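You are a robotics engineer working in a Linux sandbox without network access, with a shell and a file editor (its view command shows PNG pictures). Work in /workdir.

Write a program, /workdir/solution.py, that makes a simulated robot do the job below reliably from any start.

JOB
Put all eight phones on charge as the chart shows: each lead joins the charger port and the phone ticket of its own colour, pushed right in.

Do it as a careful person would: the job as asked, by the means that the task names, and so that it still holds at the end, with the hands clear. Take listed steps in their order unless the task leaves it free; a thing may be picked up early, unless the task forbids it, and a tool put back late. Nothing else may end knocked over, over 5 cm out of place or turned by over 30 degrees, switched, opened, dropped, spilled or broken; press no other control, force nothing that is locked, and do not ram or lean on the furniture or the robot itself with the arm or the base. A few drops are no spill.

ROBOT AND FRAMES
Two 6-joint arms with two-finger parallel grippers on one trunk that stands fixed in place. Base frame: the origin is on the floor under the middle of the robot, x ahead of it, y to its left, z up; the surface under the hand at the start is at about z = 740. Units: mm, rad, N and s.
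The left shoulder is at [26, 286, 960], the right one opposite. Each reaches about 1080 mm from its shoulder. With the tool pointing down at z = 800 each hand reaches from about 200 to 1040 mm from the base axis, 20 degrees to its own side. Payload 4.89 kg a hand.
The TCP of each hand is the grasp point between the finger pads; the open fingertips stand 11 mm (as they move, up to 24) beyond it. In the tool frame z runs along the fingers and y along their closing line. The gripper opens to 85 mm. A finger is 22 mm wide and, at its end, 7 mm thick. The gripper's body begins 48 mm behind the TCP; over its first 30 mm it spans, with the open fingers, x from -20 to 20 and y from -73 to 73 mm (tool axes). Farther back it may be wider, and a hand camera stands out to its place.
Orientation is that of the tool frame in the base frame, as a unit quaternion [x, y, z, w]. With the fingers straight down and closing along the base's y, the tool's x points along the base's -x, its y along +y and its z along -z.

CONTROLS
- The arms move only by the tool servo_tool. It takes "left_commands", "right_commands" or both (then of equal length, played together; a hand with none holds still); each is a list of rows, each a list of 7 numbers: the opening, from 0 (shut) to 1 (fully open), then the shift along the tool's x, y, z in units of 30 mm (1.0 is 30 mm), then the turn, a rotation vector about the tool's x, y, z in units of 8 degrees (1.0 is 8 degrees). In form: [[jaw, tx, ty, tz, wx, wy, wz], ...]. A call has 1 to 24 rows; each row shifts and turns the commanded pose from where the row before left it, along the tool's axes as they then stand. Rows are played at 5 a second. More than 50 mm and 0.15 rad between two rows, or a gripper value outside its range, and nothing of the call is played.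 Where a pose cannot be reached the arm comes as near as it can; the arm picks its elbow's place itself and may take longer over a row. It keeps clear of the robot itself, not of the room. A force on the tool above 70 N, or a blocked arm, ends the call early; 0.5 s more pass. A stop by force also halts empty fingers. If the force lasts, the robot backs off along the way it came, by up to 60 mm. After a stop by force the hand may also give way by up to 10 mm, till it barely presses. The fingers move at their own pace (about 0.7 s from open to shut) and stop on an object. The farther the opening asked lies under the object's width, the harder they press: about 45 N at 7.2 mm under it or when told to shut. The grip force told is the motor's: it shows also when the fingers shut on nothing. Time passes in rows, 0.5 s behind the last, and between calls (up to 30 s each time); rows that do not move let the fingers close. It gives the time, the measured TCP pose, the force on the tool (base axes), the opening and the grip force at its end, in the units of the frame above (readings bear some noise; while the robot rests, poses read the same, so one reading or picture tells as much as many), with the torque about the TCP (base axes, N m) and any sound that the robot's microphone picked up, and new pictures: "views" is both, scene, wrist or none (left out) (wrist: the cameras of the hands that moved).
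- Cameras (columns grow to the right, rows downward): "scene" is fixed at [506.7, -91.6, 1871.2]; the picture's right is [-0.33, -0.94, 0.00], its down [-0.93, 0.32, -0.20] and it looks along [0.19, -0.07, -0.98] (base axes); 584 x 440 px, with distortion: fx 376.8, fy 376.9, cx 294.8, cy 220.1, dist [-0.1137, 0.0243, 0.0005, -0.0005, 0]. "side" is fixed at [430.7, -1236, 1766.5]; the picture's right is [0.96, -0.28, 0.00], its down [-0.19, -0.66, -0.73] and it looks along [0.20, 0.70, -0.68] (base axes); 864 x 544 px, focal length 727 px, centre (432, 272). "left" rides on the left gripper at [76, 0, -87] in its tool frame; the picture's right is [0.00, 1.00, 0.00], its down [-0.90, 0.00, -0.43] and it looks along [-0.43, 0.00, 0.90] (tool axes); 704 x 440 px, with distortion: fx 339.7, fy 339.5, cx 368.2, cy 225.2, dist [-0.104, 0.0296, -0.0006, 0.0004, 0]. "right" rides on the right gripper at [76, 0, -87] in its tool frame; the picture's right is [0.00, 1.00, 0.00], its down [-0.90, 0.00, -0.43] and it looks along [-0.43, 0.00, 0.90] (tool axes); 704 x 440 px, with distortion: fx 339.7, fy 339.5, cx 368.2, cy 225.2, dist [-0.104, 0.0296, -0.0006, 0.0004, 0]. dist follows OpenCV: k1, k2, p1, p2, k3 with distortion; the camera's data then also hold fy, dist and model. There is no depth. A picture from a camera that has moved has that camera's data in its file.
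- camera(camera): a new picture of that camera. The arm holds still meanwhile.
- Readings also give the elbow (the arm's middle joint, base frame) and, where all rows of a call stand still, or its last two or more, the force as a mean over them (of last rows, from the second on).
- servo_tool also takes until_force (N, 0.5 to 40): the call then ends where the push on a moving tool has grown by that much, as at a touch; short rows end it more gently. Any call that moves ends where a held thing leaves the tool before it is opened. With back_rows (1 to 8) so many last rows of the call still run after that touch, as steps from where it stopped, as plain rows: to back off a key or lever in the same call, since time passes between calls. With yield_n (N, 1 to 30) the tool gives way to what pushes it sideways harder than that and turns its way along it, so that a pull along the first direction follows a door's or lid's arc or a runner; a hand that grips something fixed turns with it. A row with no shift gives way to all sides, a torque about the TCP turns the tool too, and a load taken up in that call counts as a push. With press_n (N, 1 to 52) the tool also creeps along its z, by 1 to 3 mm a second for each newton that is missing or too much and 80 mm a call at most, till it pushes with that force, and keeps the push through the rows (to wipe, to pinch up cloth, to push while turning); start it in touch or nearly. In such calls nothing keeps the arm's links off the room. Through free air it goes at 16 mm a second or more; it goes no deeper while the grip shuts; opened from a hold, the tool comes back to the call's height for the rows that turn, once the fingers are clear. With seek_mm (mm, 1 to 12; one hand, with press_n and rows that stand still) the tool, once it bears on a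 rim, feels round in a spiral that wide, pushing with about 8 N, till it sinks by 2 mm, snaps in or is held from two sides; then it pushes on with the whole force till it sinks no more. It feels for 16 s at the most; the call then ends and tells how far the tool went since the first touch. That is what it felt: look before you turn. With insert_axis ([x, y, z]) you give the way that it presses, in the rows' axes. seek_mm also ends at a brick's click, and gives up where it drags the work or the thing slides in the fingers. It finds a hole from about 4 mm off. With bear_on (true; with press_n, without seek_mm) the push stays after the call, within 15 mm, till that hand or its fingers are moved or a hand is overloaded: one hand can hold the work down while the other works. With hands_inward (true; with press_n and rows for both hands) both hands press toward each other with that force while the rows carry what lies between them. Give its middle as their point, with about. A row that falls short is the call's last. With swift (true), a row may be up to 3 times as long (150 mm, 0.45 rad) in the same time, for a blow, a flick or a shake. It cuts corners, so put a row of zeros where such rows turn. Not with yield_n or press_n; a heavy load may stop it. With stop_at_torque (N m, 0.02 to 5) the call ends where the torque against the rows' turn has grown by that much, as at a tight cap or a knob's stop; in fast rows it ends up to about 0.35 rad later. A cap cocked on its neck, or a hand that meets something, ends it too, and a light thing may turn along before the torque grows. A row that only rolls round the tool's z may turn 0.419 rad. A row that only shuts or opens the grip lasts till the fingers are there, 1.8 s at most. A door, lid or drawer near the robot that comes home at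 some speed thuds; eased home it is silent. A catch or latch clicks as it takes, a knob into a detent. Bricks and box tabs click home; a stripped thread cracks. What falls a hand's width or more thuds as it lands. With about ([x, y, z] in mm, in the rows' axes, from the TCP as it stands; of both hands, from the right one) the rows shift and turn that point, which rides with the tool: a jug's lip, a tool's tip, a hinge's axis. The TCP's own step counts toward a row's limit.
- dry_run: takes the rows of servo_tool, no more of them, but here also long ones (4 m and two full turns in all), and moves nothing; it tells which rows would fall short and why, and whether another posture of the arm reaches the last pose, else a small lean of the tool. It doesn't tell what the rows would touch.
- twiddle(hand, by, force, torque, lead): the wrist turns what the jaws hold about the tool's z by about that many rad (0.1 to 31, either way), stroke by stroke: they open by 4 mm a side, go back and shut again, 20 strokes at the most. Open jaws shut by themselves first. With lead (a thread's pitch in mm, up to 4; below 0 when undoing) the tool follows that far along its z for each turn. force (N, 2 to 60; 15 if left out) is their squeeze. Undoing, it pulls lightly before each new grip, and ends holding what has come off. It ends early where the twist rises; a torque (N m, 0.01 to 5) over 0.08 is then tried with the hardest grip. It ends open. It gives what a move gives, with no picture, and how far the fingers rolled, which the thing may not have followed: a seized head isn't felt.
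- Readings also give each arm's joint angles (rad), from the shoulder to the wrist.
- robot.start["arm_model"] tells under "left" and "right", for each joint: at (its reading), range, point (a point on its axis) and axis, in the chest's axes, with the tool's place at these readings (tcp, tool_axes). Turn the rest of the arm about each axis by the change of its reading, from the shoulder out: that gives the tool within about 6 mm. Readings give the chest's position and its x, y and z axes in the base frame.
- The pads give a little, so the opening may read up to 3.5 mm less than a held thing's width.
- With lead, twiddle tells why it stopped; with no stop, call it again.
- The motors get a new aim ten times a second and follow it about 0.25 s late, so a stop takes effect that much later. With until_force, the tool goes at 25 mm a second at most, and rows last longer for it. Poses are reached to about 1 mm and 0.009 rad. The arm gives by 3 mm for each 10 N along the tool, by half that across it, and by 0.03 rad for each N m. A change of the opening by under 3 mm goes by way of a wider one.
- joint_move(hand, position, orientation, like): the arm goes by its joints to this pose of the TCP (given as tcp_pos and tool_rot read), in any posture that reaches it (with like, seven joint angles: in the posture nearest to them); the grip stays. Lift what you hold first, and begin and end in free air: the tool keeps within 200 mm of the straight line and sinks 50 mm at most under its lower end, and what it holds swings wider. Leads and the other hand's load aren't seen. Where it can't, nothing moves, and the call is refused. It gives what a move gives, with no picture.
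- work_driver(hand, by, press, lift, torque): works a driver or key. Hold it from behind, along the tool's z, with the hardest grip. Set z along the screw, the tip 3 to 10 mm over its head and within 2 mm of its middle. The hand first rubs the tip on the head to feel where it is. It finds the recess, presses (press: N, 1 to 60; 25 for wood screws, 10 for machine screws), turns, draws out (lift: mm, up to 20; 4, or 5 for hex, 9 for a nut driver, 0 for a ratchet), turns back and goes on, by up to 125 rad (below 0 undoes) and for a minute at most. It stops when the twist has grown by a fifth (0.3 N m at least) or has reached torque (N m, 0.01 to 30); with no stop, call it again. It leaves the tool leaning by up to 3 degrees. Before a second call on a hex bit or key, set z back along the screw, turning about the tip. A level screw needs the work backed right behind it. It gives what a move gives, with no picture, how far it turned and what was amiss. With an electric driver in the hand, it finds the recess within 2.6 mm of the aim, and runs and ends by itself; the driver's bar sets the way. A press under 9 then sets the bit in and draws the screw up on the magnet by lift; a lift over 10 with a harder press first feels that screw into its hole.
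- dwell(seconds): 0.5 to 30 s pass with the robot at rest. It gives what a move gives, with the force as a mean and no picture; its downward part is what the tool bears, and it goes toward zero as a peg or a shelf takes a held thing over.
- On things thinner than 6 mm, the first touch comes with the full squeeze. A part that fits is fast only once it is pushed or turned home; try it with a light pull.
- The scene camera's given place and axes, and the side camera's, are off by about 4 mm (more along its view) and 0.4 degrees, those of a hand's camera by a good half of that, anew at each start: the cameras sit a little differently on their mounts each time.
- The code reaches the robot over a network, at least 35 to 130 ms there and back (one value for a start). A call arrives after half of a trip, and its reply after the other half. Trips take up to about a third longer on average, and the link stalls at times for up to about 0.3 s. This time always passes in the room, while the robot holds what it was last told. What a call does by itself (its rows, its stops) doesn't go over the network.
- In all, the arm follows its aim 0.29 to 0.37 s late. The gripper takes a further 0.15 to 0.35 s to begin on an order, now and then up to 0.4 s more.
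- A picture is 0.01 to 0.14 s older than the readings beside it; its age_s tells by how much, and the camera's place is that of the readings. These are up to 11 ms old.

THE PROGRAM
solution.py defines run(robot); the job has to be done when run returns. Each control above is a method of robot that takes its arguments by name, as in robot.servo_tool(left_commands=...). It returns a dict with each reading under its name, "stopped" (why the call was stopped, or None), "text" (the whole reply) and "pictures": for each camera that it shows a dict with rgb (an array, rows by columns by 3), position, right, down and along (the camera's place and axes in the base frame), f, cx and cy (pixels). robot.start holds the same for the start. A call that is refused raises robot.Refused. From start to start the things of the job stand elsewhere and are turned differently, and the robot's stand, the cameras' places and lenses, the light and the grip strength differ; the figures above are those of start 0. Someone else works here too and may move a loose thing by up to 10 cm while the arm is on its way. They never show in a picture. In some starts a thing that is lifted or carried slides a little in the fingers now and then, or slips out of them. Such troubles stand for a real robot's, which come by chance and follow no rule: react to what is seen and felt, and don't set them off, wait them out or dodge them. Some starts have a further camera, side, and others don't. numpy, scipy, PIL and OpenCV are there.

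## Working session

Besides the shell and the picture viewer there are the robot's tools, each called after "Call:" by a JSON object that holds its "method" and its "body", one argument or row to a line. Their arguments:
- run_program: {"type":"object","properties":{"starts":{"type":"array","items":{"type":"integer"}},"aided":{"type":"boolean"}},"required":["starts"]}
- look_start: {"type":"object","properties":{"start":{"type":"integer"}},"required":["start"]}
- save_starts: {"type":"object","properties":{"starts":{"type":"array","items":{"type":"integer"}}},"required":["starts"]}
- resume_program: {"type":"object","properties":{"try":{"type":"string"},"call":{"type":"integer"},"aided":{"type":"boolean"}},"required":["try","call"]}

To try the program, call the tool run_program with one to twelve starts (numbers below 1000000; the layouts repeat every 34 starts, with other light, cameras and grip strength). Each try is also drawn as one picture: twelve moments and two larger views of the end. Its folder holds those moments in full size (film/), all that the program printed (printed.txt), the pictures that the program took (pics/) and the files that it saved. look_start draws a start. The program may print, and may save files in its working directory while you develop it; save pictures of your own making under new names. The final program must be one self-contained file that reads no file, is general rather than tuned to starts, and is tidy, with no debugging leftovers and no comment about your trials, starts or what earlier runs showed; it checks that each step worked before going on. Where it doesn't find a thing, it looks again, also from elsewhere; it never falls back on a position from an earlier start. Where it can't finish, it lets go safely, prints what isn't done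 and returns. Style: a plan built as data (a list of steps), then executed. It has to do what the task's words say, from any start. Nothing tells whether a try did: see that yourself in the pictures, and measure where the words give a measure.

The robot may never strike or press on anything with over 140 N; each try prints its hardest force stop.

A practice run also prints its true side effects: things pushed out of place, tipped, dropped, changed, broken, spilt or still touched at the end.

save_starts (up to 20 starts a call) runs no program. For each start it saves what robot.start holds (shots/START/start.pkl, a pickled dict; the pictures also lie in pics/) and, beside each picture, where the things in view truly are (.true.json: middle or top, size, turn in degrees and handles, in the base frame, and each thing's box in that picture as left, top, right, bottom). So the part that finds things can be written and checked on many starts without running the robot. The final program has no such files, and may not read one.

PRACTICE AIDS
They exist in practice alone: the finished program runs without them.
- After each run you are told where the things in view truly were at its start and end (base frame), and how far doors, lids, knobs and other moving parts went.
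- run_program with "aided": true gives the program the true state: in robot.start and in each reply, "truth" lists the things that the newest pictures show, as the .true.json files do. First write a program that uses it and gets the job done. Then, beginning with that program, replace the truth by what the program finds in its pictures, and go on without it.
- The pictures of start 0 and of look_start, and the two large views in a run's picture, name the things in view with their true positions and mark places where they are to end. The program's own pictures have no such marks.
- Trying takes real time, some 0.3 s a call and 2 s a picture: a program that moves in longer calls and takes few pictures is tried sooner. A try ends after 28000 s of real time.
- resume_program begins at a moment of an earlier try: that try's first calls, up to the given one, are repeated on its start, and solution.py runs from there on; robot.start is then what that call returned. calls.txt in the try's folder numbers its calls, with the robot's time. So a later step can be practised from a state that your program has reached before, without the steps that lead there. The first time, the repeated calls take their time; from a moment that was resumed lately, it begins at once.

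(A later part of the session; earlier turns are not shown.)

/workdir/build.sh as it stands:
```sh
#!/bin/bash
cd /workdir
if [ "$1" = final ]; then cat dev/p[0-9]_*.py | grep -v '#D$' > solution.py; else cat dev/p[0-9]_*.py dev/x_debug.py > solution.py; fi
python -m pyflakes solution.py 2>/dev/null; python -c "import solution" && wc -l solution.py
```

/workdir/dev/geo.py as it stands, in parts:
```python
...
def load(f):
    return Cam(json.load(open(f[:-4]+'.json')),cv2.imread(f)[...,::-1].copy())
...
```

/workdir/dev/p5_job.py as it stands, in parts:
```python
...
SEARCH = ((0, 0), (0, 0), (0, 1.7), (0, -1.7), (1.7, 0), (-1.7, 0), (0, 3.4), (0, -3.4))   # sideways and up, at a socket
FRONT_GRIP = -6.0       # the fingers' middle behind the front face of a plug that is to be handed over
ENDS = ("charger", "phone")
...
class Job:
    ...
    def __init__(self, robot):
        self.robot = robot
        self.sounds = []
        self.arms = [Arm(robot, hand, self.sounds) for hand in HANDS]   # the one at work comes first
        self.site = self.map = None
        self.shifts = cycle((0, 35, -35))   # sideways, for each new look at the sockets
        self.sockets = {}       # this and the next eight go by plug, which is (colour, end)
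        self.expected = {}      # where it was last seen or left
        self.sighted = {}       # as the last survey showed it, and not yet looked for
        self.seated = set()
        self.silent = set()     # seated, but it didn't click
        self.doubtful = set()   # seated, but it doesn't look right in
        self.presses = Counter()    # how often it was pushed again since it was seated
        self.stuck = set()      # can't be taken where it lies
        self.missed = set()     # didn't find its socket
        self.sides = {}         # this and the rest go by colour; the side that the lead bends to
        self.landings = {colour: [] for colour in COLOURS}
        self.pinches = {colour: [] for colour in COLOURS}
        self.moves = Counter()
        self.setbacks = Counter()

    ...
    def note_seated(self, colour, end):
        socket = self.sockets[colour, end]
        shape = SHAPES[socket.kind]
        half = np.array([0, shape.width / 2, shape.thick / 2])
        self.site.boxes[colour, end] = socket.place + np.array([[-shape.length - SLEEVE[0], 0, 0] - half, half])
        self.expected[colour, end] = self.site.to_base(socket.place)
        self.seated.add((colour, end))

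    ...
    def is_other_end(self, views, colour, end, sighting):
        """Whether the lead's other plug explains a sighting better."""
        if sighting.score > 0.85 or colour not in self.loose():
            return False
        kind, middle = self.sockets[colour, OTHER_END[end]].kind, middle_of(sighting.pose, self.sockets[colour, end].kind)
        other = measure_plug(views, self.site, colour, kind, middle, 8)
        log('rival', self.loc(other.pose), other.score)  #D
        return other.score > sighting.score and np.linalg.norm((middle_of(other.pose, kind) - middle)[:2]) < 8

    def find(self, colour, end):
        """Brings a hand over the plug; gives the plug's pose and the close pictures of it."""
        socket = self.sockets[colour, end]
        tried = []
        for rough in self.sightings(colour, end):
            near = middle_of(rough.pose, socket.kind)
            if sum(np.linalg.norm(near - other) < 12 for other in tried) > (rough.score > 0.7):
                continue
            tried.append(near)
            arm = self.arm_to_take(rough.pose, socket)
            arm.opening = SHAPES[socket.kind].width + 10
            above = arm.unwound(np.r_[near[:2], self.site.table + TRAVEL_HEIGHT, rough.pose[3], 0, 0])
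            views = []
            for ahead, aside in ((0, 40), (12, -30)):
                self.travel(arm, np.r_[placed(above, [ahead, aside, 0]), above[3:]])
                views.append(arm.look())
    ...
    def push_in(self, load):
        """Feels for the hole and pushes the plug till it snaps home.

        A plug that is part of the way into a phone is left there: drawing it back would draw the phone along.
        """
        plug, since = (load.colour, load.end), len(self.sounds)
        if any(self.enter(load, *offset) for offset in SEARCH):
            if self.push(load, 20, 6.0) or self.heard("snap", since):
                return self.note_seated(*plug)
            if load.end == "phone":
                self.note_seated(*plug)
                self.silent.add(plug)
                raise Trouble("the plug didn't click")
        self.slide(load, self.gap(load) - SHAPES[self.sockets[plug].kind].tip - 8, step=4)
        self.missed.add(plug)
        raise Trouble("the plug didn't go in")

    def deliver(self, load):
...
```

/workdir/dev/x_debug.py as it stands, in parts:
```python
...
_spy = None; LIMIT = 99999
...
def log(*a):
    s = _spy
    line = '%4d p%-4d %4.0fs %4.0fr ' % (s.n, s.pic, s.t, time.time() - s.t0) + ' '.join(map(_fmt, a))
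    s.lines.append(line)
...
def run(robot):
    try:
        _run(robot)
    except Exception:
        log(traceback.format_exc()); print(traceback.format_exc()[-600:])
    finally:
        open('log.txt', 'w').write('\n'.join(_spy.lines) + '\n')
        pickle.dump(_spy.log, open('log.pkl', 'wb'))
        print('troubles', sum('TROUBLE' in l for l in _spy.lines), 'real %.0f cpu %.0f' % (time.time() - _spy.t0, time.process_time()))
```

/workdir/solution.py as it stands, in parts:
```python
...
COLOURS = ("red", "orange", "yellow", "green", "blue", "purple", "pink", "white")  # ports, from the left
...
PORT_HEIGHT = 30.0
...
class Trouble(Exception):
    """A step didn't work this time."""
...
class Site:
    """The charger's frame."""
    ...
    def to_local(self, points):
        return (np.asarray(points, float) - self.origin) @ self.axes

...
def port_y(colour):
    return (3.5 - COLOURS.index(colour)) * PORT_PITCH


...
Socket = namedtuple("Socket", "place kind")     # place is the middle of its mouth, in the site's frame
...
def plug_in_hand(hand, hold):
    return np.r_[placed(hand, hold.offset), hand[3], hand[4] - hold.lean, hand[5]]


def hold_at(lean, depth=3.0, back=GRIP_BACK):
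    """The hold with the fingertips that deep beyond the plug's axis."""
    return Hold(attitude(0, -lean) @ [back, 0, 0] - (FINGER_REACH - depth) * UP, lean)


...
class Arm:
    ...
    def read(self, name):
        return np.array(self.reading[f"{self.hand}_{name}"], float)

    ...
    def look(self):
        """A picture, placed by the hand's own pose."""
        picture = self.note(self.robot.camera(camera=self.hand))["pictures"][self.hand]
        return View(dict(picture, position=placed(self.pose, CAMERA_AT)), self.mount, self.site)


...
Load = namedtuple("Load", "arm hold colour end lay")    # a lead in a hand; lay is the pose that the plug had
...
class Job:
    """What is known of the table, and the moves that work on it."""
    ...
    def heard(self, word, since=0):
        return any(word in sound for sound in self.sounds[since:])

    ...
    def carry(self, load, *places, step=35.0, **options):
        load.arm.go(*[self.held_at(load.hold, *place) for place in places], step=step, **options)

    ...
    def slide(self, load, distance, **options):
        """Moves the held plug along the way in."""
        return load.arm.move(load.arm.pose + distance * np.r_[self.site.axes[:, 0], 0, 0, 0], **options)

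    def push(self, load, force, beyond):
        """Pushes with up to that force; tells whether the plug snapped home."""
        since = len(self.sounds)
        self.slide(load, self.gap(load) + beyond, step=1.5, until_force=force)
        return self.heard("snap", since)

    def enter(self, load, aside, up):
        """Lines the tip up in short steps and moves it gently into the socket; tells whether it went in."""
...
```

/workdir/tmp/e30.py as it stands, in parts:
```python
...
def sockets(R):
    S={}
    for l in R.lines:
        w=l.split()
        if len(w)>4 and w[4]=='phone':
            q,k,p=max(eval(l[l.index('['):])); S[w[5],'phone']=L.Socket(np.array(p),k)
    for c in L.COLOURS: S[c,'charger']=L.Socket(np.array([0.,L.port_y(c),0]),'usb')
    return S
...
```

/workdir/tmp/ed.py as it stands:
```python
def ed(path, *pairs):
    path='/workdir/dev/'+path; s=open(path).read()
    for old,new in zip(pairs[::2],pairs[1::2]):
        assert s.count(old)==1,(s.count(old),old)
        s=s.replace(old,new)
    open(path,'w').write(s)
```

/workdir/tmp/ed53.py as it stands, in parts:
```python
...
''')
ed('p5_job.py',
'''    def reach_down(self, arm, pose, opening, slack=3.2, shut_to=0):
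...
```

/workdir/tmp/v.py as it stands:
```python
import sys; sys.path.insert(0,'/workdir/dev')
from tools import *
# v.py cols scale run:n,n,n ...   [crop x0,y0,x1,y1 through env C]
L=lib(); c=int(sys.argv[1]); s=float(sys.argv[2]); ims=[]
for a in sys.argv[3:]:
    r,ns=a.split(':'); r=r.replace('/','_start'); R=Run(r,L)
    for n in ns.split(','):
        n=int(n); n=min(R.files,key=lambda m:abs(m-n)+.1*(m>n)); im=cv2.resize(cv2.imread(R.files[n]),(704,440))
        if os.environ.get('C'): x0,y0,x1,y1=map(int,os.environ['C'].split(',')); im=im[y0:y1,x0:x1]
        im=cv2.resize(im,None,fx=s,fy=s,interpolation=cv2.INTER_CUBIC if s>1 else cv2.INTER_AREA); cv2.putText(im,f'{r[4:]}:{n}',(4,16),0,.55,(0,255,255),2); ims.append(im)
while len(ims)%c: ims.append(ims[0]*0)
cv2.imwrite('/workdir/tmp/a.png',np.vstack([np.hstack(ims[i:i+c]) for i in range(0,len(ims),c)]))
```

View /workdir/tmp/a.png

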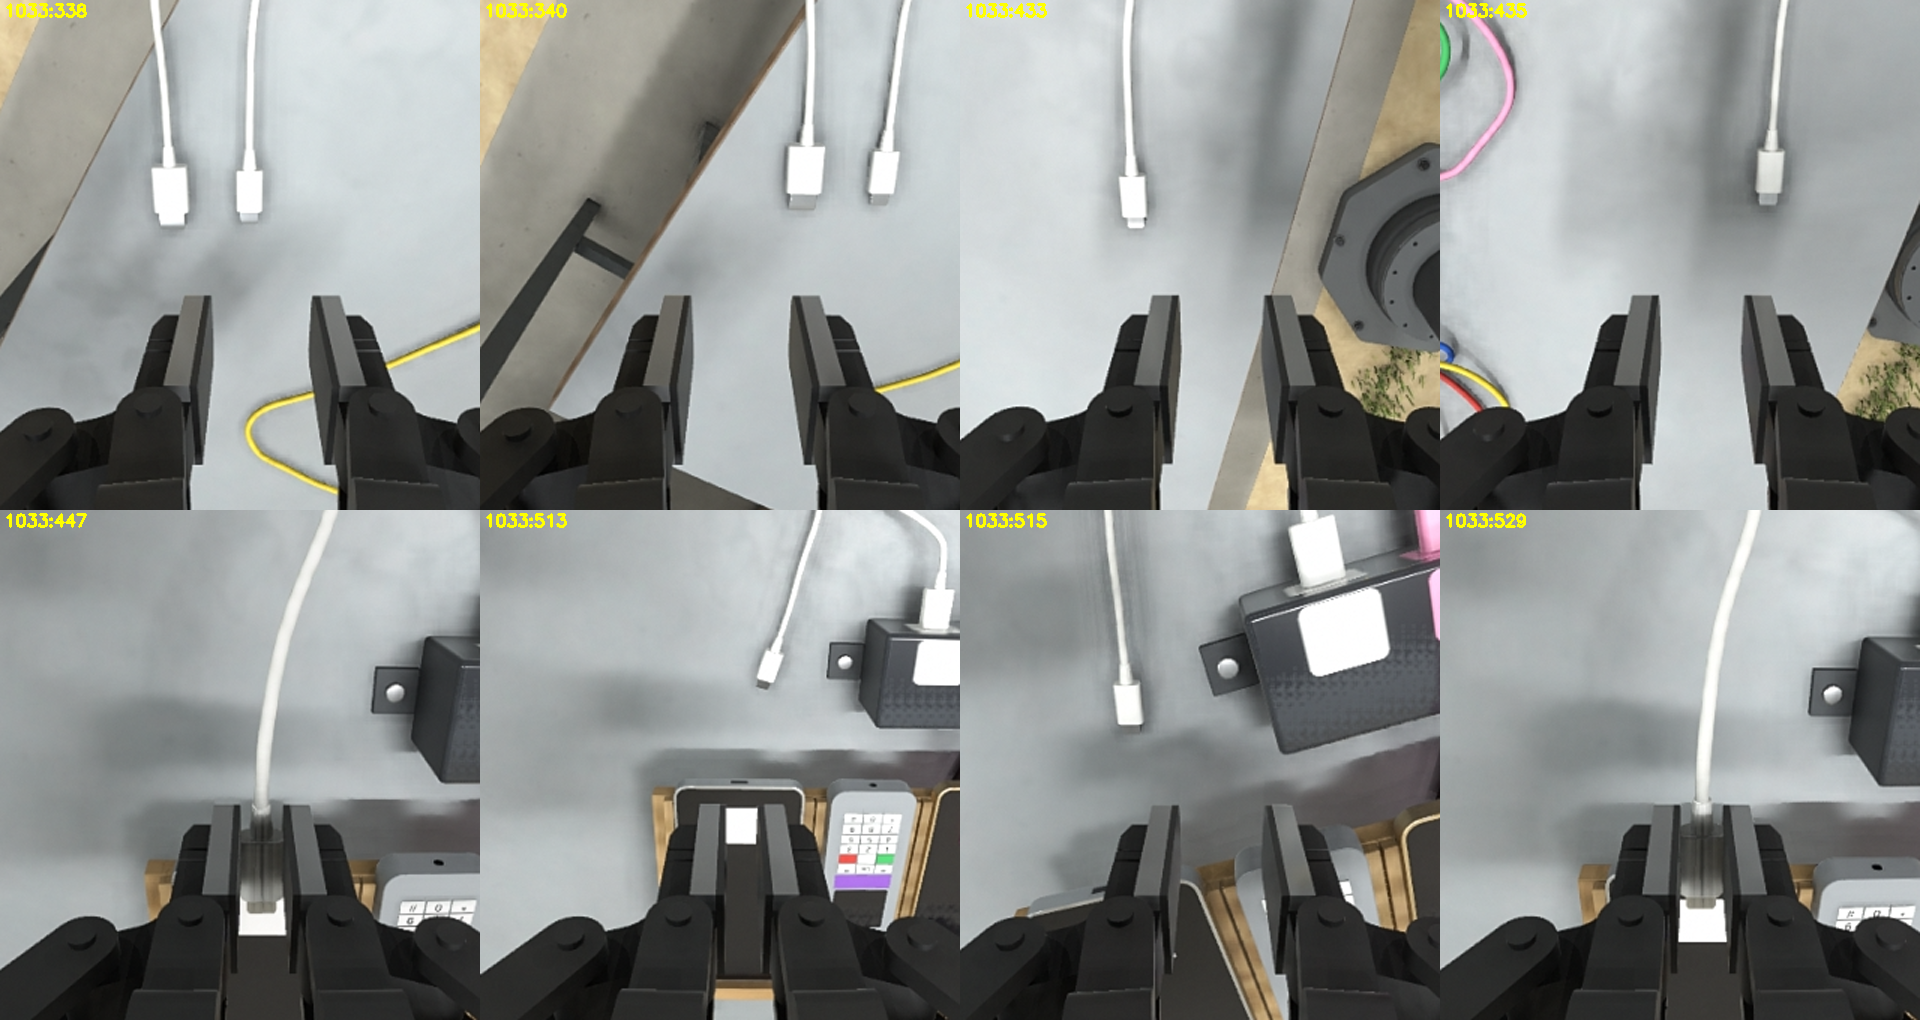

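```bash
cd /workdir && cat > dev/x_ways.py <<'E'


_push_in = Job.push_in
def _trial(self, load, X, aside, low):
    port = port_y(load.colour); since = len(self.sounds); y = port + aside
    self.carry(load, (X, y, 110), (X, y, 75), rest=0)
    if low: self.carry(load, (X, y, 14), (-14, y, 14), (-13, port, 14), step=14, rest=0)
    else: self.carry(load, (X, y, PORT_HEIGHT), (max(X, -21), y, PORT_HEIGHT), step=14, rest=0)
    if low: self.carry(load, (-12, port, PORT_HEIGHT), step=8, rest=0)
    n = len(_spy.lines)
    went = any(self.enter(load, 0, 0) for _ in range(2))
    snapped = went and (self.push(load, 20, 6.0) or self.heard("snap", since))
    gap = self.gap(load)
    load.arm.look()
    del _spy.lines[n:]
    log('WAY', X, aside, low, 'OK' if snapped else 'part' if went else 'no', gap, load.arm.read('grip_width'))
    self.slide(load, gap - 17, step=3, until_force=35)
    self.carry(load, (-22, port, 110), step=25, rest=0)
    load.arm.look()
def push_in(self, load):
    if load.end == 'phone': return _push_in(self, load)
    try:
        return _push_in(self, load)
    except Trouble as t:
        log('NATURAL', t)
    self.carry(load, (-22, port_y(load.colour), 110), step=25, rest=0)
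    load.arm.look()
    ways = [(X, a, low) for low in (0, 1) for X in (-26, -50, -75, -14) for a in (0, 17, -17)] + [(-26, 0, 0), (-26, 17, 0), (-26, -17, 0)]
    for way in ways:
        _trial(self, load, *way)
    raise KeyError('done')
Job.push_in = push_in
E
cat dev/p[0-9]_*.py | grep -v 'look.*#D$' > solution.py; cat dev/x_debug.py dev/x_ways.py >> solution.py; sed -i 's/print(traceback.format_exc()\[-600:\])/print(traceback.format_exc()[-100:])/' solution.py; python -c "import solution"; grep -c '#D' solution.py
```

```text
35
```

Call:
{"method": "run_program", "body": {
  "starts": [1036,1023,1025,1033,1070]
}}

```text
start 1036: the program ran to its end; ended at 1556 s after 978 calls; force stops 0; side effects: none; picture: runs/033_start1036/film.png
truly, at the start (base frame, mm): orange lead middle [792.0, -54.0, 742.0]; orange usb plug middle [770.0, 45.0, 744.0], turned 2.0 degrees; orange phone plug middle [806.0, 46.0, 743.0], turned 2.0 degrees; red lead middle [717.0, 74.0, 742.0]; red usb plug middle [717.0, 177.0, 744.0], turned -28.0 degrees; red phone plug middle [750.0, 162.0, 744.0], turned -28.0 degrees; yellow lead middle [775.0, -286.0, 742.0]; yellow usb plug middle [732.0, -377.0, 744.0], turned 165.0 degrees; yellow phone plug middle [766.0, -386.0, 743.0], turned 165.0 degrees; blue lead middle [654.0, 113.0, 742.0]; blue usb plug middle [582.0, 184.0, 744.0], turned 35.0 degrees; blue phone plug middle [612.0, 205.0, 743.0], turned 35.0 degrees; green lead middle [682.0, -536.0, 742.0]; green usb plug middle [705.0, -637.0, 744.0], turned -142.0 degrees; green phone plug middle [735.0, -617.0, 744.0], turned -142.0 degrees; pink lead middle [642.0, -266.0, 742.0]
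truly, at the end (base frame, mm): orange lead middle [788.0, 29.0, 778.0]; orange usb plug middle [818.0, -67.0, 770.0], turned -90.0 degrees; orange phone plug middle [899.0, 88.0, 810.0], turned -90.0 degrees; red lead middle [814.0, -55.0, 782.0]; red usb plug middle [818.0, -22.0, 770.0], turned -90.0 degrees; red phone plug middle [901.0, 13.0, 813.0], turned -89.0 degrees; yellow lead middle [612.0, -79.0, 743.0]; yellow usb plug middle [725.0, -113.0, 745.0], turned -89.0 degrees; yellow phone plug middle [661.0, 35.0, 743.0], turned -33.0 degrees; blue lead middle [805.0, -127.0, 796.0]; blue usb plug middle [818.0, -202.0, 770.0], turned -92.0 degrees; blue phone plug middle [895.0, -148.0, 810.0], turned -91.0 degrees; green lead middle [813.0, -144.0, 779.0]; green usb plug middle [818.0, -158.0, 770.0], turned -89.0 degrees; green phone plug middle [901.0, -223.0, 813.0], turned -91.0 degrees; pink lead middle [797.0, -265.0, 768.0]
plug_in white phone: the other hand missed the plug
plug_in white phone: the plug stands askew
^^^^^^^^^^^
  File "solution.py", line 1895, in push_in
    raise KeyError('done')
KeyError: 'done'

troubles 2 real 4433 cpu 106

start 1023: the program ran to its end; ended at 1063 s after 678 calls; force stops 0; side effects: none; picture: runs/033_start1023/film.png
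truly, at the start (base frame, mm): orange lead middle [758.0, -71.0, 756.0]; orange usb plug middle [723.0, 7.0, 744.0], turned 39.0 degrees; orange phone plug middle [751.0, 29.0, 743.0], turned 39.0 degrees; red lead middle [685.0, 215.0, 742.0]; red usb plug middle [728.0, 306.0, 744.0], turned -36.0 degrees; red phone plug middle [759.0, 287.0, 744.0], turned -36.0 degrees; yellow lead middle [746.0, -323.0, 742.0]; yellow usb plug middle [701.0, -405.0, 744.0], turned 146.0 degrees; yellow phone plug middle [731.0, -425.0, 743.0], turned 146.0 degrees; blue lead middle [550.0, 149.0, 742.0]; blue usb plug middle [520.0, 245.0, 744.0], turned 7.0 degrees; blue phone plug middle [555.0, 249.0, 743.0], turned 7.0 degrees; green lead middle [768.0, -469.0, 743.0]; green usb plug middle [794.0, -529.0, 744.0], turned 171.0 degrees; green phone plug middle [830.0, -537.0, 744.0], turned 171.0 degrees; pink lead middle [628.0, -177.0, 742.0]
truly, at the end (base frame, mm): orange lead middle [659.0, 394.0, 749.0]; orange usb plug middle [790.0, 409.0, 747.0], turned -79.0 degrees; orange phone plug middle [620.0, 266.0, 745.0], turned -161.0 degrees; red lead middle [558.0, -51.0, 742.0]; red usb plug middle [674.0, -23.0, 744.0], turned -92.0 degrees; red phone plug middle [603.0, -168.0, 744.0], turned -149.0 degrees; yellow lead middle [707.0, -611.0, 743.0]; yellow usb plug middle [681.0, -743.0, 745.0], turned 166.0 degrees; yellow phone plug middle [841.0, -575.0, 743.0], turned -98.0 degrees; blue lead middle [739.0, -138.0, 783.0]; blue usb plug middle [768.0, -203.0, 770.0], turned -90.0 degrees; blue phone plug middle [849.0, -149.0, 810.0], turned -90.0 degrees; green lead middle [738.0, -216.0, 771.0]; green usb plug middle [768.0, -158.0, 770.0], turned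 -90.0 degrees; green phone plug middle [851.0, -224.0, 814.0], turned -90.0 degrees; pink lead middle [747.0, -260.0, 766.0]
^^^^^^^^^^^
  File "solution.py", line 1895, in push_in
    raise KeyError('done')
KeyError: 'done'

troubles 0 real 2011 cpu 52

start 1025: the program ran to its end; ended at 1194 s after 640 calls; force stops 0; side effects: none; picture: runs/033_start1025/film.png
truly, at the start (base frame, mm): orange lead middle [803.0, -110.0, 742.0]; orange usb plug middle [736.0, -34.0, 744.0], turned 31.0 degrees; orange phone plug middle [767.0, -16.0, 743.0], turned 31.0 degrees; red lead middle [795.0, 54.0, 742.0]; red usb plug middle [822.0, 150.0, 744.0], turned -24.0 degrees; red phone plug middle [856.0, 137.0, 744.0], turned -24.0 degrees; yellow lead middle [666.0, -239.0, 742.0]; yellow usb plug middle [625.0, -332.0, 744.0], turned 167.0 degrees; yellow phone plug middle [660.0, -340.0, 743.0], turned 167.0 degrees; blue lead middle [788.0, 172.0, 742.0]; blue usb plug middle [772.0, 269.0, 744.0], turned 7.0 degrees; blue phone plug middle [808.0, 273.0, 743.0], turned 7.0 degrees; green lead middle [972.0, -633.0, 742.0]; green usb plug middle [900.0, -705.0, 744.0], turned 145.0 degrees; green phone plug middle [928.0, -728.0, 744.0], turned 145.0 degrees; pink lead middle [707.0, -364.0, 742.0]
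truly, at the end (base frame, mm): orange lead middle [837.0, -16.0, 776.0]; orange usb plug middle [869.0, -117.0, 770.0], turned -90.0 degrees; orange phone plug middle [949.0, 39.0, 810.0], turned 90.0 degrees; red lead middle [833.0, -77.0, 770.0]; red usb plug middle [869.0, -73.0, 770.0], turned -90.0 degrees; red phone plug middle [951.0, -36.0, 813.0], turned -90.0 degrees; yellow lead middle [827.0, -106.0, 771.0]; yellow usb plug middle [869.0, -162.0, 770.0], turned -90.0 degrees; yellow phone plug middle [949.0, -111.0, 810.0], turned -90.0 degrees; blue lead middle [844.0, -190.0, 771.0]; blue usb plug middle [868.0, -252.0, 770.0], turned -90.0 degrees; blue phone plug middle [949.0, -199.0, 811.0], turned -90.0 degrees; green lead middle [844.0, -276.0, 773.0]; green usb plug middle [868.0, -207.0, 770.0], turned -90.0 degrees; green phone plug middle [951.0, -274.0, 813.0], turned -90.0 degrees; pink lead middle [835.0, -359.0, 764.0]
plug_in pink charger: the right hand was stopped in row 8 (right hand): the held thing left the tool; the commanded pose is now the measured one
plug_in orange phone: the fingers shut to 7.3 mm
All eight phones are on charge.
troubles 2 real 2003 cpu 96

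start 1033: the program ran to its end; ended at 848 s after 500 calls; force stops 0; side effects: none; picture: runs/033_start1033/film.png
truly, at the start (base frame, mm): orange lead middle [657.0, -180.0, 744.0]; orange usb plug middle [638.0, -81.0, 744.0], turned -2.0 degrees; orange phone plug middle [674.0, -81.0, 743.0], turned 3.0 degrees; red lead middle [755.0, -31.0, 742.0]; red usb plug middle [791.0, 64.0, 744.0], turned -32.0 degrees; red phone plug middle [823.0, 47.0, 744.0], turned -32.0 degrees; yellow lead middle [688.0, -349.0, 742.0]; yellow usb plug middle [718.0, -445.0, 744.0], turned -152.0 degrees; yellow phone plug middle [750.0, -428.0, 743.0], turned -152.0 degrees; blue lead middle [728.0, 127.0, 742.0]; blue usb plug middle [689.0, 221.0, 744.0], turned 12.0 degrees; blue phone plug middle [724.0, 228.0, 743.0], turned 12.0 degrees; green lead middle [765.0, -563.0, 742.0]; green usb plug middle [775.0, -664.0, 744.0], turned -164.0 degrees; green phone plug middle [811.0, -656.0, 744.0], turned -164.0 degrees; pink lead middle [648.0, -224.0, 744.0]
truly, at the end (base frame, mm): orange lead middle [737.0, -21.0, 779.0]; orange usb plug middle [768.0, -117.0, 770.0], turned -90.0 degrees; orange phone plug middle [849.0, 39.0, 810.0], turned -90.0 degrees; red lead middle [746.0, -89.0, 768.0]; red usb plug middle [769.0, -72.0, 770.0], turned -90.0 degrees; red phone plug middle [851.0, -36.0, 814.0], turned -90.0 degrees; yellow lead middle [728.0, -106.0, 771.0]; yellow usb plug middle [769.0, -163.0, 770.0], turned -90.0 degrees; yellow phone plug middle [849.0, -111.0, 811.0], turned -90.0 degrees; blue lead middle [746.0, -189.0, 768.0]; blue usb plug middle [769.0, -252.0, 770.0], turned -90.0 degrees; blue phone plug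 middle [849.0, -199.0, 810.0], turned -90.0 degrees; green lead middle [750.0, -275.0, 773.0]; green usb plug middle [769.0, -208.0, 770.0], turned -90.0 degrees; green phone plug middle [851.0, -273.0, 813.0], turned -90.0 degrees; pink lead middle [748.0, -313.0, 767.0]
plug_in pink phone: the fingers shut to 13.5 mm
All eight phones are on charge.
troubles 1 real 1421 cpu 63

start 1070: the program ran to its end; ended at 2067 s after 1276 calls; force stops 0; side effects: none; picture: runs/033_start1070/film.png
truly, at the start (base frame, mm): orange lead middle [792.0, -54.0, 742.0]; orange usb plug middle [770.0, 45.0, 744.0], turned 2.0 degrees; orange phone plug middle [806.0, 46.0, 743.0], turned 2.0 degrees; red lead middle [717.0, 74.0, 742.0]; red usb plug middle [717.0, 177.0, 744.0], turned -28.0 degrees; red phone plug middle [750.0, 162.0, 744.0], turned -28.0 degrees; yellow lead middle [775.0, -286.0, 742.0]; yellow usb plug middle [732.0, -377.0, 744.0], turned 165.0 degrees; yellow phone plug middle [766.0, -386.0, 743.0], turned 165.0 degrees; blue lead middle [654.0, 113.0, 742.0]; blue usb plug middle [582.0, 184.0, 744.0], turned 35.0 degrees; blue phone plug middle [612.0, 205.0, 743.0], turned 35.0 degrees; green lead middle [682.0, -536.0, 742.0]; green usb plug middle [705.0, -637.0, 744.0], turned -142.0 degrees; green phone plug middle [735.0, -617.0, 744.0], turned -142.0 degrees; pink lead middle [642.0, -266.0, 742.0]
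truly, at the end (base frame, mm): orange lead middle [790.0, 30.0, 781.0]; orange usb plug middle [818.0, -68.0, 770.0], turned -92.0 degrees; orange phone plug middle [899.0, 88.0, 810.0], turned -90.0 degrees; red lead middle [811.0, -55.0, 782.0]; red usb plug middle [818.0, -22.0, 770.0], turned -90.0 degrees; red phone plug middle [901.0, 13.0, 813.0], turned -89.0 degrees; yellow lead middle [614.0, -76.0, 743.0]; yellow usb plug middle [724.0, -114.0, 745.0], turned -87.0 degrees; yellow phone plug middle [670.0, 35.0, 743.0], turned -36.0 degrees; blue lead middle [810.0, -131.0, 779.0]; blue usb plug middle [818.0, -202.0, 770.0], turned -90.0 degrees; blue phone plug middle [895.0, -149.0, 810.0], turned -92.0 degrees; green lead middle [804.0, -150.0, 772.0]; green usb plug middle [818.0, -158.0, 769.0], turned -89.0 degrees; green phone plug middle [901.0, -223.0, 813.0], turned -91.0 degrees; pink lead middle [798.0, -260.0, 766.0]
plug_in white phone: no arm gets the plug to its socket
plug_in white phone: the plug wasn't found
plug_in white phone: the fingers shut on nothing
plug_in white phone: the fingers shut to 13.6 mm
plug_in white phone: the plug wasn't found
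plug_in white phone: the plug wasn't found
plug_in white phone: the plug stands askew
^^^^^^^^^^^
  File "solution.py", line 1895, in push_in
    raise KeyError('done')
KeyError: 'done'

troubles 7 real 5215 cpu 151
```

```bash
cd /workdir && cp old/solution_v11_final.py solution.py; for s in 1036 1070 1023; do echo "## $s"; grep -B14 NATURAL runs/033_start$s/log.txt | grep -v ready | cut -c1-110 | tail -4; grep landing runs/033_start$s/log.txt | tail -1 | cut -c1-110;  grep WAY runs/033_start$s/log.txt | awk '{printf "%s:%s,%s,%s=%s(%s) ", $2,$6,$7,$8,$9,$10}'; echo; done; python tmp/tr.py 033/1070 | grep -v ' stage \|WAY\|^  *File\|HEARD' | cut -c1-150 | head -60
```

```text
## 1036
 608 p581  1057s 1885r enter [-2.0 1.2 -1.0 0.1] [-2.7 1.1 -0.4] True
 611 p581  1061s 1907r enter [-2.6 1.7 -1.1 -0.0] [-2.1 1.1 0.0] True
 614 p581  1066s 1929r enter [-2.7 -0.4 -1.7 -0.2] [-2.7 -1.3 0.4] True
 615 p581  1067s 1938r NATURAL the plug didn't go in
 578 p578  1016s 1704r landing [-220.2 170.2] 6.00 side 1.00 aside 0.00
p628:-26,0,0=no(10.86) p638:-26,17,0=OK(-1.41) p654:-26,-17,0=no(9.13) p664:-50,0,0=OK(-1.77) p676:-50,17,0=part(0.02) p686:-50,-17,0=part(0.36) p698:-75,0,0=part(0.17) p708:-75,17,0=OK(-1.74) p719:-75,-17,0=OK(-0.30) p731:-14,0,0=part(-0.27) p741:-14,17,0=OK(-2.11) p756:-14,-17,0=OK(-0.45) p772:-26,0,1=OK(-0.88) p786:-26,17,1=no(9.12) p799:-26,-17,1=OK(-1.74) p812:-50,0,1=OK(-1.77) p823:-50,17,1=OK(-0.91) p838:-50,-17,1=no(9.48) p855:-75,0,1=no(9.58) p870:-75,17,1=no(7.17) p885:-75,-17,1=no(8.59) p896:-14,0,1=part(-0.27) p912:-14,17,1=no(8.96) p927:-14,-17,1=no(7.40) p942:-26,0,0=no(9.38) p955:-26,17,0=no(9.23) p970:-26,-17,0=no(9.23) 
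## 1070
 893 p885  1570s 2588r enter [-1.1 -0.4 0.3 -0.2] [-0.9 0.4 1.1] True
 896 p885  1575s 2612r enter [3.2 0.5 -1.0 -0.2] [0.6 -0.1 -0.1] True
 897 p885  1577s 2620r push 3.75 [-1.6 -2.1 1.3] [] True
 898 p885  1578s 2629r NATURAL the plug didn't go in
 882 p882  1554s 2511r landing [-220.2 170.2] 6.00 side 1.00 aside 9.00
p912:-26,0,0=no(11.95) p925:-26,17,0=no(11.79) p940:-26,-17,0=no(10.85) p955:-50,0,0=no(9.61) p968:-50,17,0=no(11.43) p982:-50,-17,0=no(9.57) p995:-75,0,0=no(9.73) p1008:-75,17,0=no(9.89) p1022:-75,-17,0=no(9.61) p1038:-14,0,0=no(9.85) p1052:-14,17,0=no(9.61) p1066:-14,-17,0=no(10.57) p1077:-26,0,1=OK(0.74) p1092:-26,17,1=no(12.35) p1105:-26,-17,1=part(2.73) p1116:-50,0,1=OK(0.91) p1129:-50,17,1=part(2.67) p1144:-50,-17,1=no(11.97) p1155:-75,0,1=OK(0.77) p1171:-75,17,1=no(11.83) p1188:-75,-17,1=OK(1.71) p1203:-14,0,1=OK(0.86) p1215:-14,17,1=OK(0.57) p1228:-14,-17,1=OK(0.76) p1240:-26,0,0=no(12.13) p1254:-26,17,0=no(12.03) p1268:-26,-17,0=no(11.88) 
## 1023
 344 p322   590s  918r enter [-0.0 -0.5 -0.3 -0.2] [-0.8 0.4 0.0] True
 349 p322   597s  927r enter [0.4 -0.7 -1.2 -0.1] [-1.8 -0.8 -0.7] True
 354 p322   603s  938r enter [-0.1 0.1 -0.6 -0.2] [-1.6 -0.7 0.1] True
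 355 p322   604s  939r NATURAL the plug didn't go in
 319 p319   553s  852r landing [-220.2 54.8] 0.00 side -1.00 aside 0.00
p369:-26,0,0=part(2.36) p384:-26,17,0=no(6.79) p394:-26,-17,0=OK(-0.04) p404:-50,0,0=OK(-0.13) p415:-50,17,0=OK(-0.07) p426:-50,-17,0=OK(-0.13) p436:-75,0,0=OK(-0.78) p446:-75,17,0=OK(-0.38) p458:-75,-17,0=OK(-0.15) p469:-14,0,0=OK(0.10) p479:-14,17,0=OK(-0.58) p490:-14,-17,0=OK(-0.15) p503:-26,0,1=OK(-0.60) p514:-26,17,1=OK(-0.68) p527:-26,-17,1=OK(-0.28) p540:-50,0,1=OK(-0.45) p553:-50,17,1=OK(-0.30) p564:-50,-17,1=OK(-0.53) p576:-75,0,1=OK(-0.83) p588:-75,17,1=OK(-0.25) p599:-75,-17,1=OK(-0.14) p612:-14,0,1=OK(-0.17) p623:-14,17,1=OK(-0.57) p634:-14,-17,1=OK(-0.58) p646:-26,0,0=OK(-0.41) p658:-26,17,0=OK(-0.60) p670:-26,-17,0=OK(-0.98) 
##### runs/033_start1070
ok: p0:loca p0:meas p18:surv p31:set_-gre-cha p36:surv p62:set_-ora-cha p66:surv p92:set_-yel-cha p96:surv p122:pin-cha p137:pin-pho p159:whi-cha
p180 == plug_in white phone
p194 sight right [-107 -184 5 -43 0 90] 0.67 -> [-108 -184 9 -42 11 95] 0.69
p194 grip right [-123 -170 26 -42 11 1] 16.50 0.00
p194 width 6.90 
p194 taken 6.90 [0 0 0] [-124 -170 26 -42 10 1]
p194 place [-140 -37 -42] 36.06
p212 sight right [-144 -143 3 -35 0 85] 0.84 -> [-144 -142 6 -32 2 93] 0.72
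p212 grip right [-160 -132 25 -32 2 0] 16.50 0.00
p212 width 6.60 
p212 taken 6.60 [0 0 0] [-159 -131 24 -33 2 0]
p212 place [-220 -117 -32] 32.93
p230 sight right [-187 -149 3 -45 0 94] 0.73 -> [-175 -155 7 -35 5 88] 0.53
p230 grip right [-191 -144 25 -35 5 0] 16.50 0.00
p230 width 7.40 
p230 taken 7.40 [-1 1 0] [-191 -145 24 -35 4 0]
p230 place [-180 2 25] 84.61
p248 sight right [-143 -119 5 126 0 91] 0.77 -> [-146 -116 6 128 -1 -71] 0.70
p248 grip right [-134 -128 25 128 0 4] 16.50 0.43
p248 width 7.20 
p248 taken 7.20 [0 0 0] [-135 -129 25 128 0 5]
p248 place [-240 42 98] 57.56
p248 TROUBLE no arm gets the plug to its socket
ok: p248:surv
p273 == land_again white
p273 width 16.10 
p283 landing [-210 -279] 22.00 side 1.00 aside 0.00
p286 hold [0 0 0] [0 3 0] 0.39
      push -0.39S
p286 == plug_in white phone
p303 TROUBLE the plug wasn't found
ok: p303:insp p317:surv
p330 == land_again white
p330 width 16.20 
p340 landing [-242 -178] 27.83 side 1.00 aside 0.00
p343 hold [0 0 0] [0 2 0] 0.39
      push 0.67S
p343 == plug_in white phone
p356 sight right [-224 -174 3 166 0 0] 0.53 -> [-225 -175 5 163 -25 59] 0.51
p356 grip left [-241 -174 24 -196 -25 -7] 16.50 0.00
p356 width 0.00 
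p356 taken 0.00 [0 0 0] [-241 -174 28 -195 -26 -7]
p356 TROUBLE the fingers shut on nothing
ok: p356:insp p381:surv
p394 == plug_in white phone
p405 sight right [-223 -182 3 162 0 0] 0.69 -> [-222 -183 4 168 -32 35] 0.75
p405 grip right [-211 -180 31 162 -15 15] 22.00 0.00
p405 width 13.60 
p405 taken 13.60 [0 0 0] [-211 -180 30 163 -15 15]
p405 TROUBLE the fingers shut to 13 mm
ok: p405:surv
p427 == land_again white
p427 width 16.00 
p437 landing [-156 -343] 35.41 side 1.00 aside 0.00
p440 hold [0 0 0] [0 3 0] 0.34
      push 0.14S
p440 == plug_in white phone
p456 TROUBLE the plug wasn't found
ok: p456:insp p470:surv
```

```bash
cd /workdir && cat > tmp/ed_v12.py <<'E'
from ed import ed
ed('p5_job.py',
'''FRONT_GRIP = -6.0 ''','''DETOURS = ((-26, 0, 14), (-50, 0, 14), (-14, 0, 14), (-26, 17, 30), (-14, -17, 30))     # x, y and height, before a port
FRONT_GRIP = -6.0 ''',
'''        self.moves = Counter()
''','''        self.detours = {colour: cycle(DETOURS) for colour in COLOURS}
        self.moves = Counter()
''',
'''    def push_in(self, load):
        """Feels for the hole and pushes the plug till it snaps home.
''','''    def insert(self, load, offsets):
        """Feels for the hole and pushes; tells whether the plug snapped home, and draws it back if not.
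''',
'''for offset in SEARCH):
            if self.push(load, 20, 6.0) or self.heard("snap", since):
                return self.note_seated(*plug)
''','''for offset in offsets):
            if self.push(load, 20, 6.0) or self.heard("snap", since):
                self.note_seated(*plug)
                return True
''',
'''        self.missed.add(plug)
        raise Trouble("the plug didn't go in")
''','''        return False

    def detour(self, load):
        """Brings a USB plug before its port by another way, to get it under or past the cables that cross there."""
        port, (x, aside, height) = port_y(load.colour), next(self.detours[load.colour])
        self.carry(load, (-22, port, 110), step=25, rest=0)
        self.carry(load, (x, port + aside, 110), (x, port + aside, 75), rest=0)
        self.carry(load, (x, port + aside, height), (-14, port + aside, height), (-13, port, height), step=14, rest=0)
        self.carry(load, (-12, port, PORT_HEIGHT), step=8, rest=0)

    def push_in(self, load):
        """Gets the held plug right into its socket, at the charger by a detour if need be."""
        if self.insert(load, SEARCH):
            return
        for _ in range(2 if load.end == "charger" else 0):
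            self.detour(load)
            if self.insert(load, SEARCH[:2]):
                return
        self.missed.add((load.colour, load.end))
        raise Trouble("the plug didn't go in")
''')
E
cd tmp && python ed_v12.py && cd .. && ./build.sh final && diff old/solution_v11_final.py solution.py | head -70; python tmp/tr.py 033/1070 | grep -v ' stage \|WAY\|^  *File\|HEARD' | cut -c1-150 | sed -n 61,85p; python tmp/v.py 3 0.9 033/1070:297,356,405,450,248,1268
```

```text
1810 solution.py
972a973
> DETOURS = ((-26, 0, 14), (-50, 0, 14), (-14, 0, 14), (-26, 17, 30), (-14, -17, 30))     # x, y and height, before a port
1005a1007
>         self.detours = {colour: cycle(DETOURS) for colour in COLOURS}
1620,1621c1622,1623
<     def push_in(self, load):
<         """Feels for the hole and pushes the plug till it snaps home.
---
>     def insert(self, load, offsets):
>         """Feels for the hole and pushes; tells whether the plug snapped home, and draws it back if not.
1626c1628
<         if any(self.enter(load, *offset) for offset in SEARCH):
---
>         if any(self.enter(load, *offset) for offset in offsets):
1628c1630,1631
<                 return self.note_seated(*plug)
---
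>                 self.note_seated(*plug)
>                 return True
1634c1637,1655
<         self.missed.add(plug)
---
>         return False
> 
>     def detour(self, load):
>         """Brings a USB plug before its port by another way, to get it under or past the cables that cross there."""
>         port, (x, aside, height) = port_y(load.colour), next(self.detours[load.colour])
>         self.carry(load, (-22, port, 110), step=25, rest=0)
>         self.carry(load, (x, port + aside, 110), (x, port + aside, 75), rest=0)
>         self.carry(load, (x, port + aside, height), (-14, port + aside, height), (-13, port, height), step=14, rest=0)
>         self.carry(load, (-12, port, PORT_HEIGHT), step=8, rest=0)
> 
>     def push_in(self, load):
>         """Gets the held plug right into its socket, at the charger by a detour if need be."""
>         if self.insert(load, SEARCH):
>             return
>         for _ in range(2 if load.end == "charger" else 0):
>             self.detour(load)
>             if self.insert(load, SEARCH[:2]):
>                 return
>         self.missed.add((load.colour, load.end))
p483 == land_again white
p483 width 16.10 
p493 landing [-242 -245] 89.00 side 1.00 aside 0.00
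p496 hold [0 0 0] [0 2 0] 0.40
      push -0.06S
p496 == plug_in white phone
p512 TROUBLE the plug wasn't found
ok: p512:insp p526:surv
p539 == land_again white
p539 width 16.00 
p550 landing [-242 -69] 96.85 side 1.00 aside 0.00
p553 hold [0 0 -1] [0 4 0] 0.36
      push 0.06S
p553 == plug_in white phone
p567 sight right [-220 -71 3 134 0 0] 0.53 -> [-224 -70 3 120 0 0] 0.40
p577 sight right [-220 -75 3 120 0 -1] 0.72 -> [-221 -73 4 129 -36 46] 0.75
p577 TROUBLE the plug stands askew
ok: p577:insp p591:surv
p604 == land_again white
p604 width 15.90 
p614 landing [-197 -323] 104.59 side 1.00 aside 0.00
p617 hold [0 0 -1] [0 2 0] 0.38
      push -0.68S
ok: p617:whi-pho p637:pur-cha p658:pur-pho p679:gre-cha p703:gre-pho p723:blu-cha p746:blu-pho p768:red-cha p791:red-pho p813:ora-cha p834:ora-pho
p861 == plug_in yellow charger
```

View /workdir/tmp/a.png

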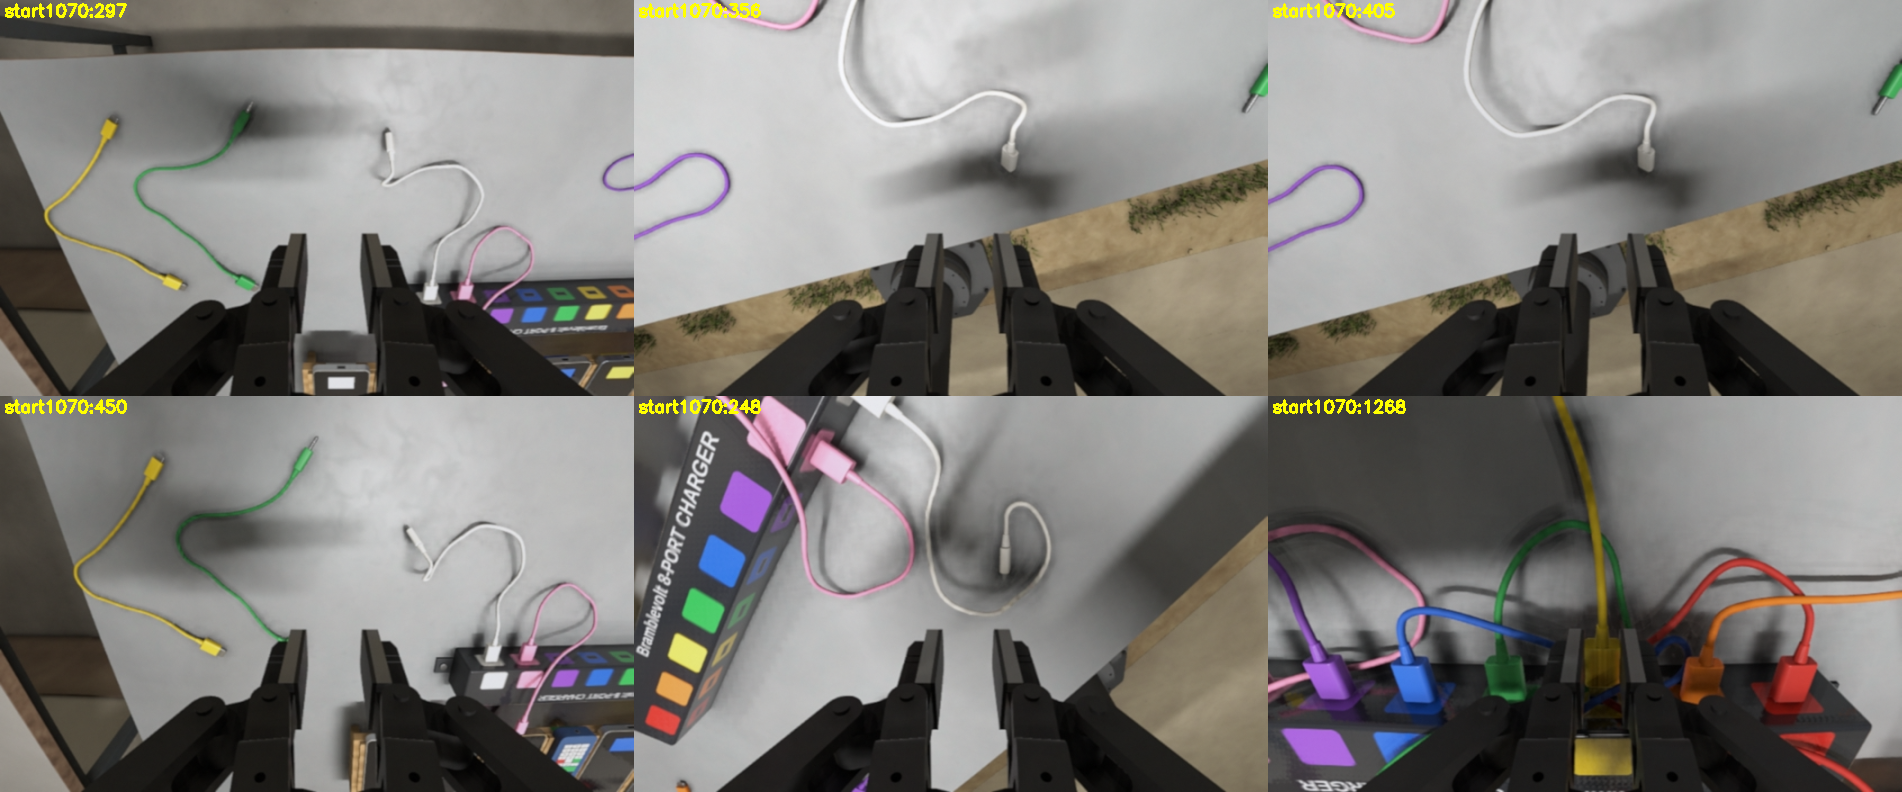

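```bash
cd /workdir && python - <<'E'
import solution as S, numpy as np, pickle, glob, types
st=pickle.load(open(sorted(glob.glob('shots/*/start.pkl'))[0],'rb'))
job=S.Job(types.SimpleNamespace(start=st)); job.site=S.Site(825,-180,770,0)
job.sockets['yellow','charger']=S.Socket(np.array([0,S.port_y('yellow'),0.]),'usb')
job.sockets['yellow','phone']=S.Socket(np.array([80,119,40.]),'flat')
arm=job.arms[0]; arm.go=lambda *p,**k: print('  go',[tuple((job.site.to_local(S.plug_in_hand(q,load.hold)[:3])+[0,0,30]).round().astype(int).tolist()) for q in p],k); arm.move=lambda *p,**k: True
load=S.Load(arm,S.hold_at(0),'yellow','charger',np.zeros(6))
for end,good in (('charger',99),('charger',10),('phone',99)):
    n=[0]
    def enter(*a): n[0]+=1; return n[0]>=good
    job.enter=enter; job.push=lambda *a: True
    try: job.push_in(load._replace(end=end)); print(end,'ok',n,job.seated)
    except S.Trouble as t: print(end,t,n,job.missed)
E
cp -r dev old/dev_v12; cp solution.py old/solution_v12_final.py; grep -c '#D\|Spy\|_trial' solution.py; md5sum solution.py
```

```text
  go [(-22, 68, 110)] {'step': 25, 'rest': 0}
  go [(-26, 68, 110), (-26, 68, 75)] {'step': 35.0, 'rest': 0}
  go [(-26, 68, 14), (-14, 68, 14), (-13, 68, 14)] {'step': 14, 'rest': 0}
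  go [(-12, 68, 30)] {'step': 8, 'rest': 0}
  go [(-22, 68, 110)] {'step': 25, 'rest': 0}
  go [(-50, 68, 110), (-50, 68, 75)] {'step': 35.0, 'rest': 0}
  go [(-50, 68, 14), (-14, 68, 14), (-13, 68, 14)] {'step': 14, 'rest': 0}
  go [(-12, 68, 30)] {'step': 8, 'rest': 0}
charger the plug didn't go in [12] {('yellow', 'charger')}
  go [(-22, 68, 110)] {'step': 25, 'rest': 0}
  go [(-14, 68, 110), (-14, 68, 75)] {'step': 35.0, 'rest': 0}
  go [(-14, 68, 14), (-14, 68, 14), (-13, 68, 14)] {'step': 14, 'rest': 0}
  go [(-12, 68, 30)] {'step': 8, 'rest': 0}
charger ok [10] {('yellow', 'charger')}
phone the plug didn't go in [8] {('yellow', 'charger'), ('yellow', 'phone')}
0
12462e23fe9861f1d6fbf4ac4a83a53f  solution.py
```

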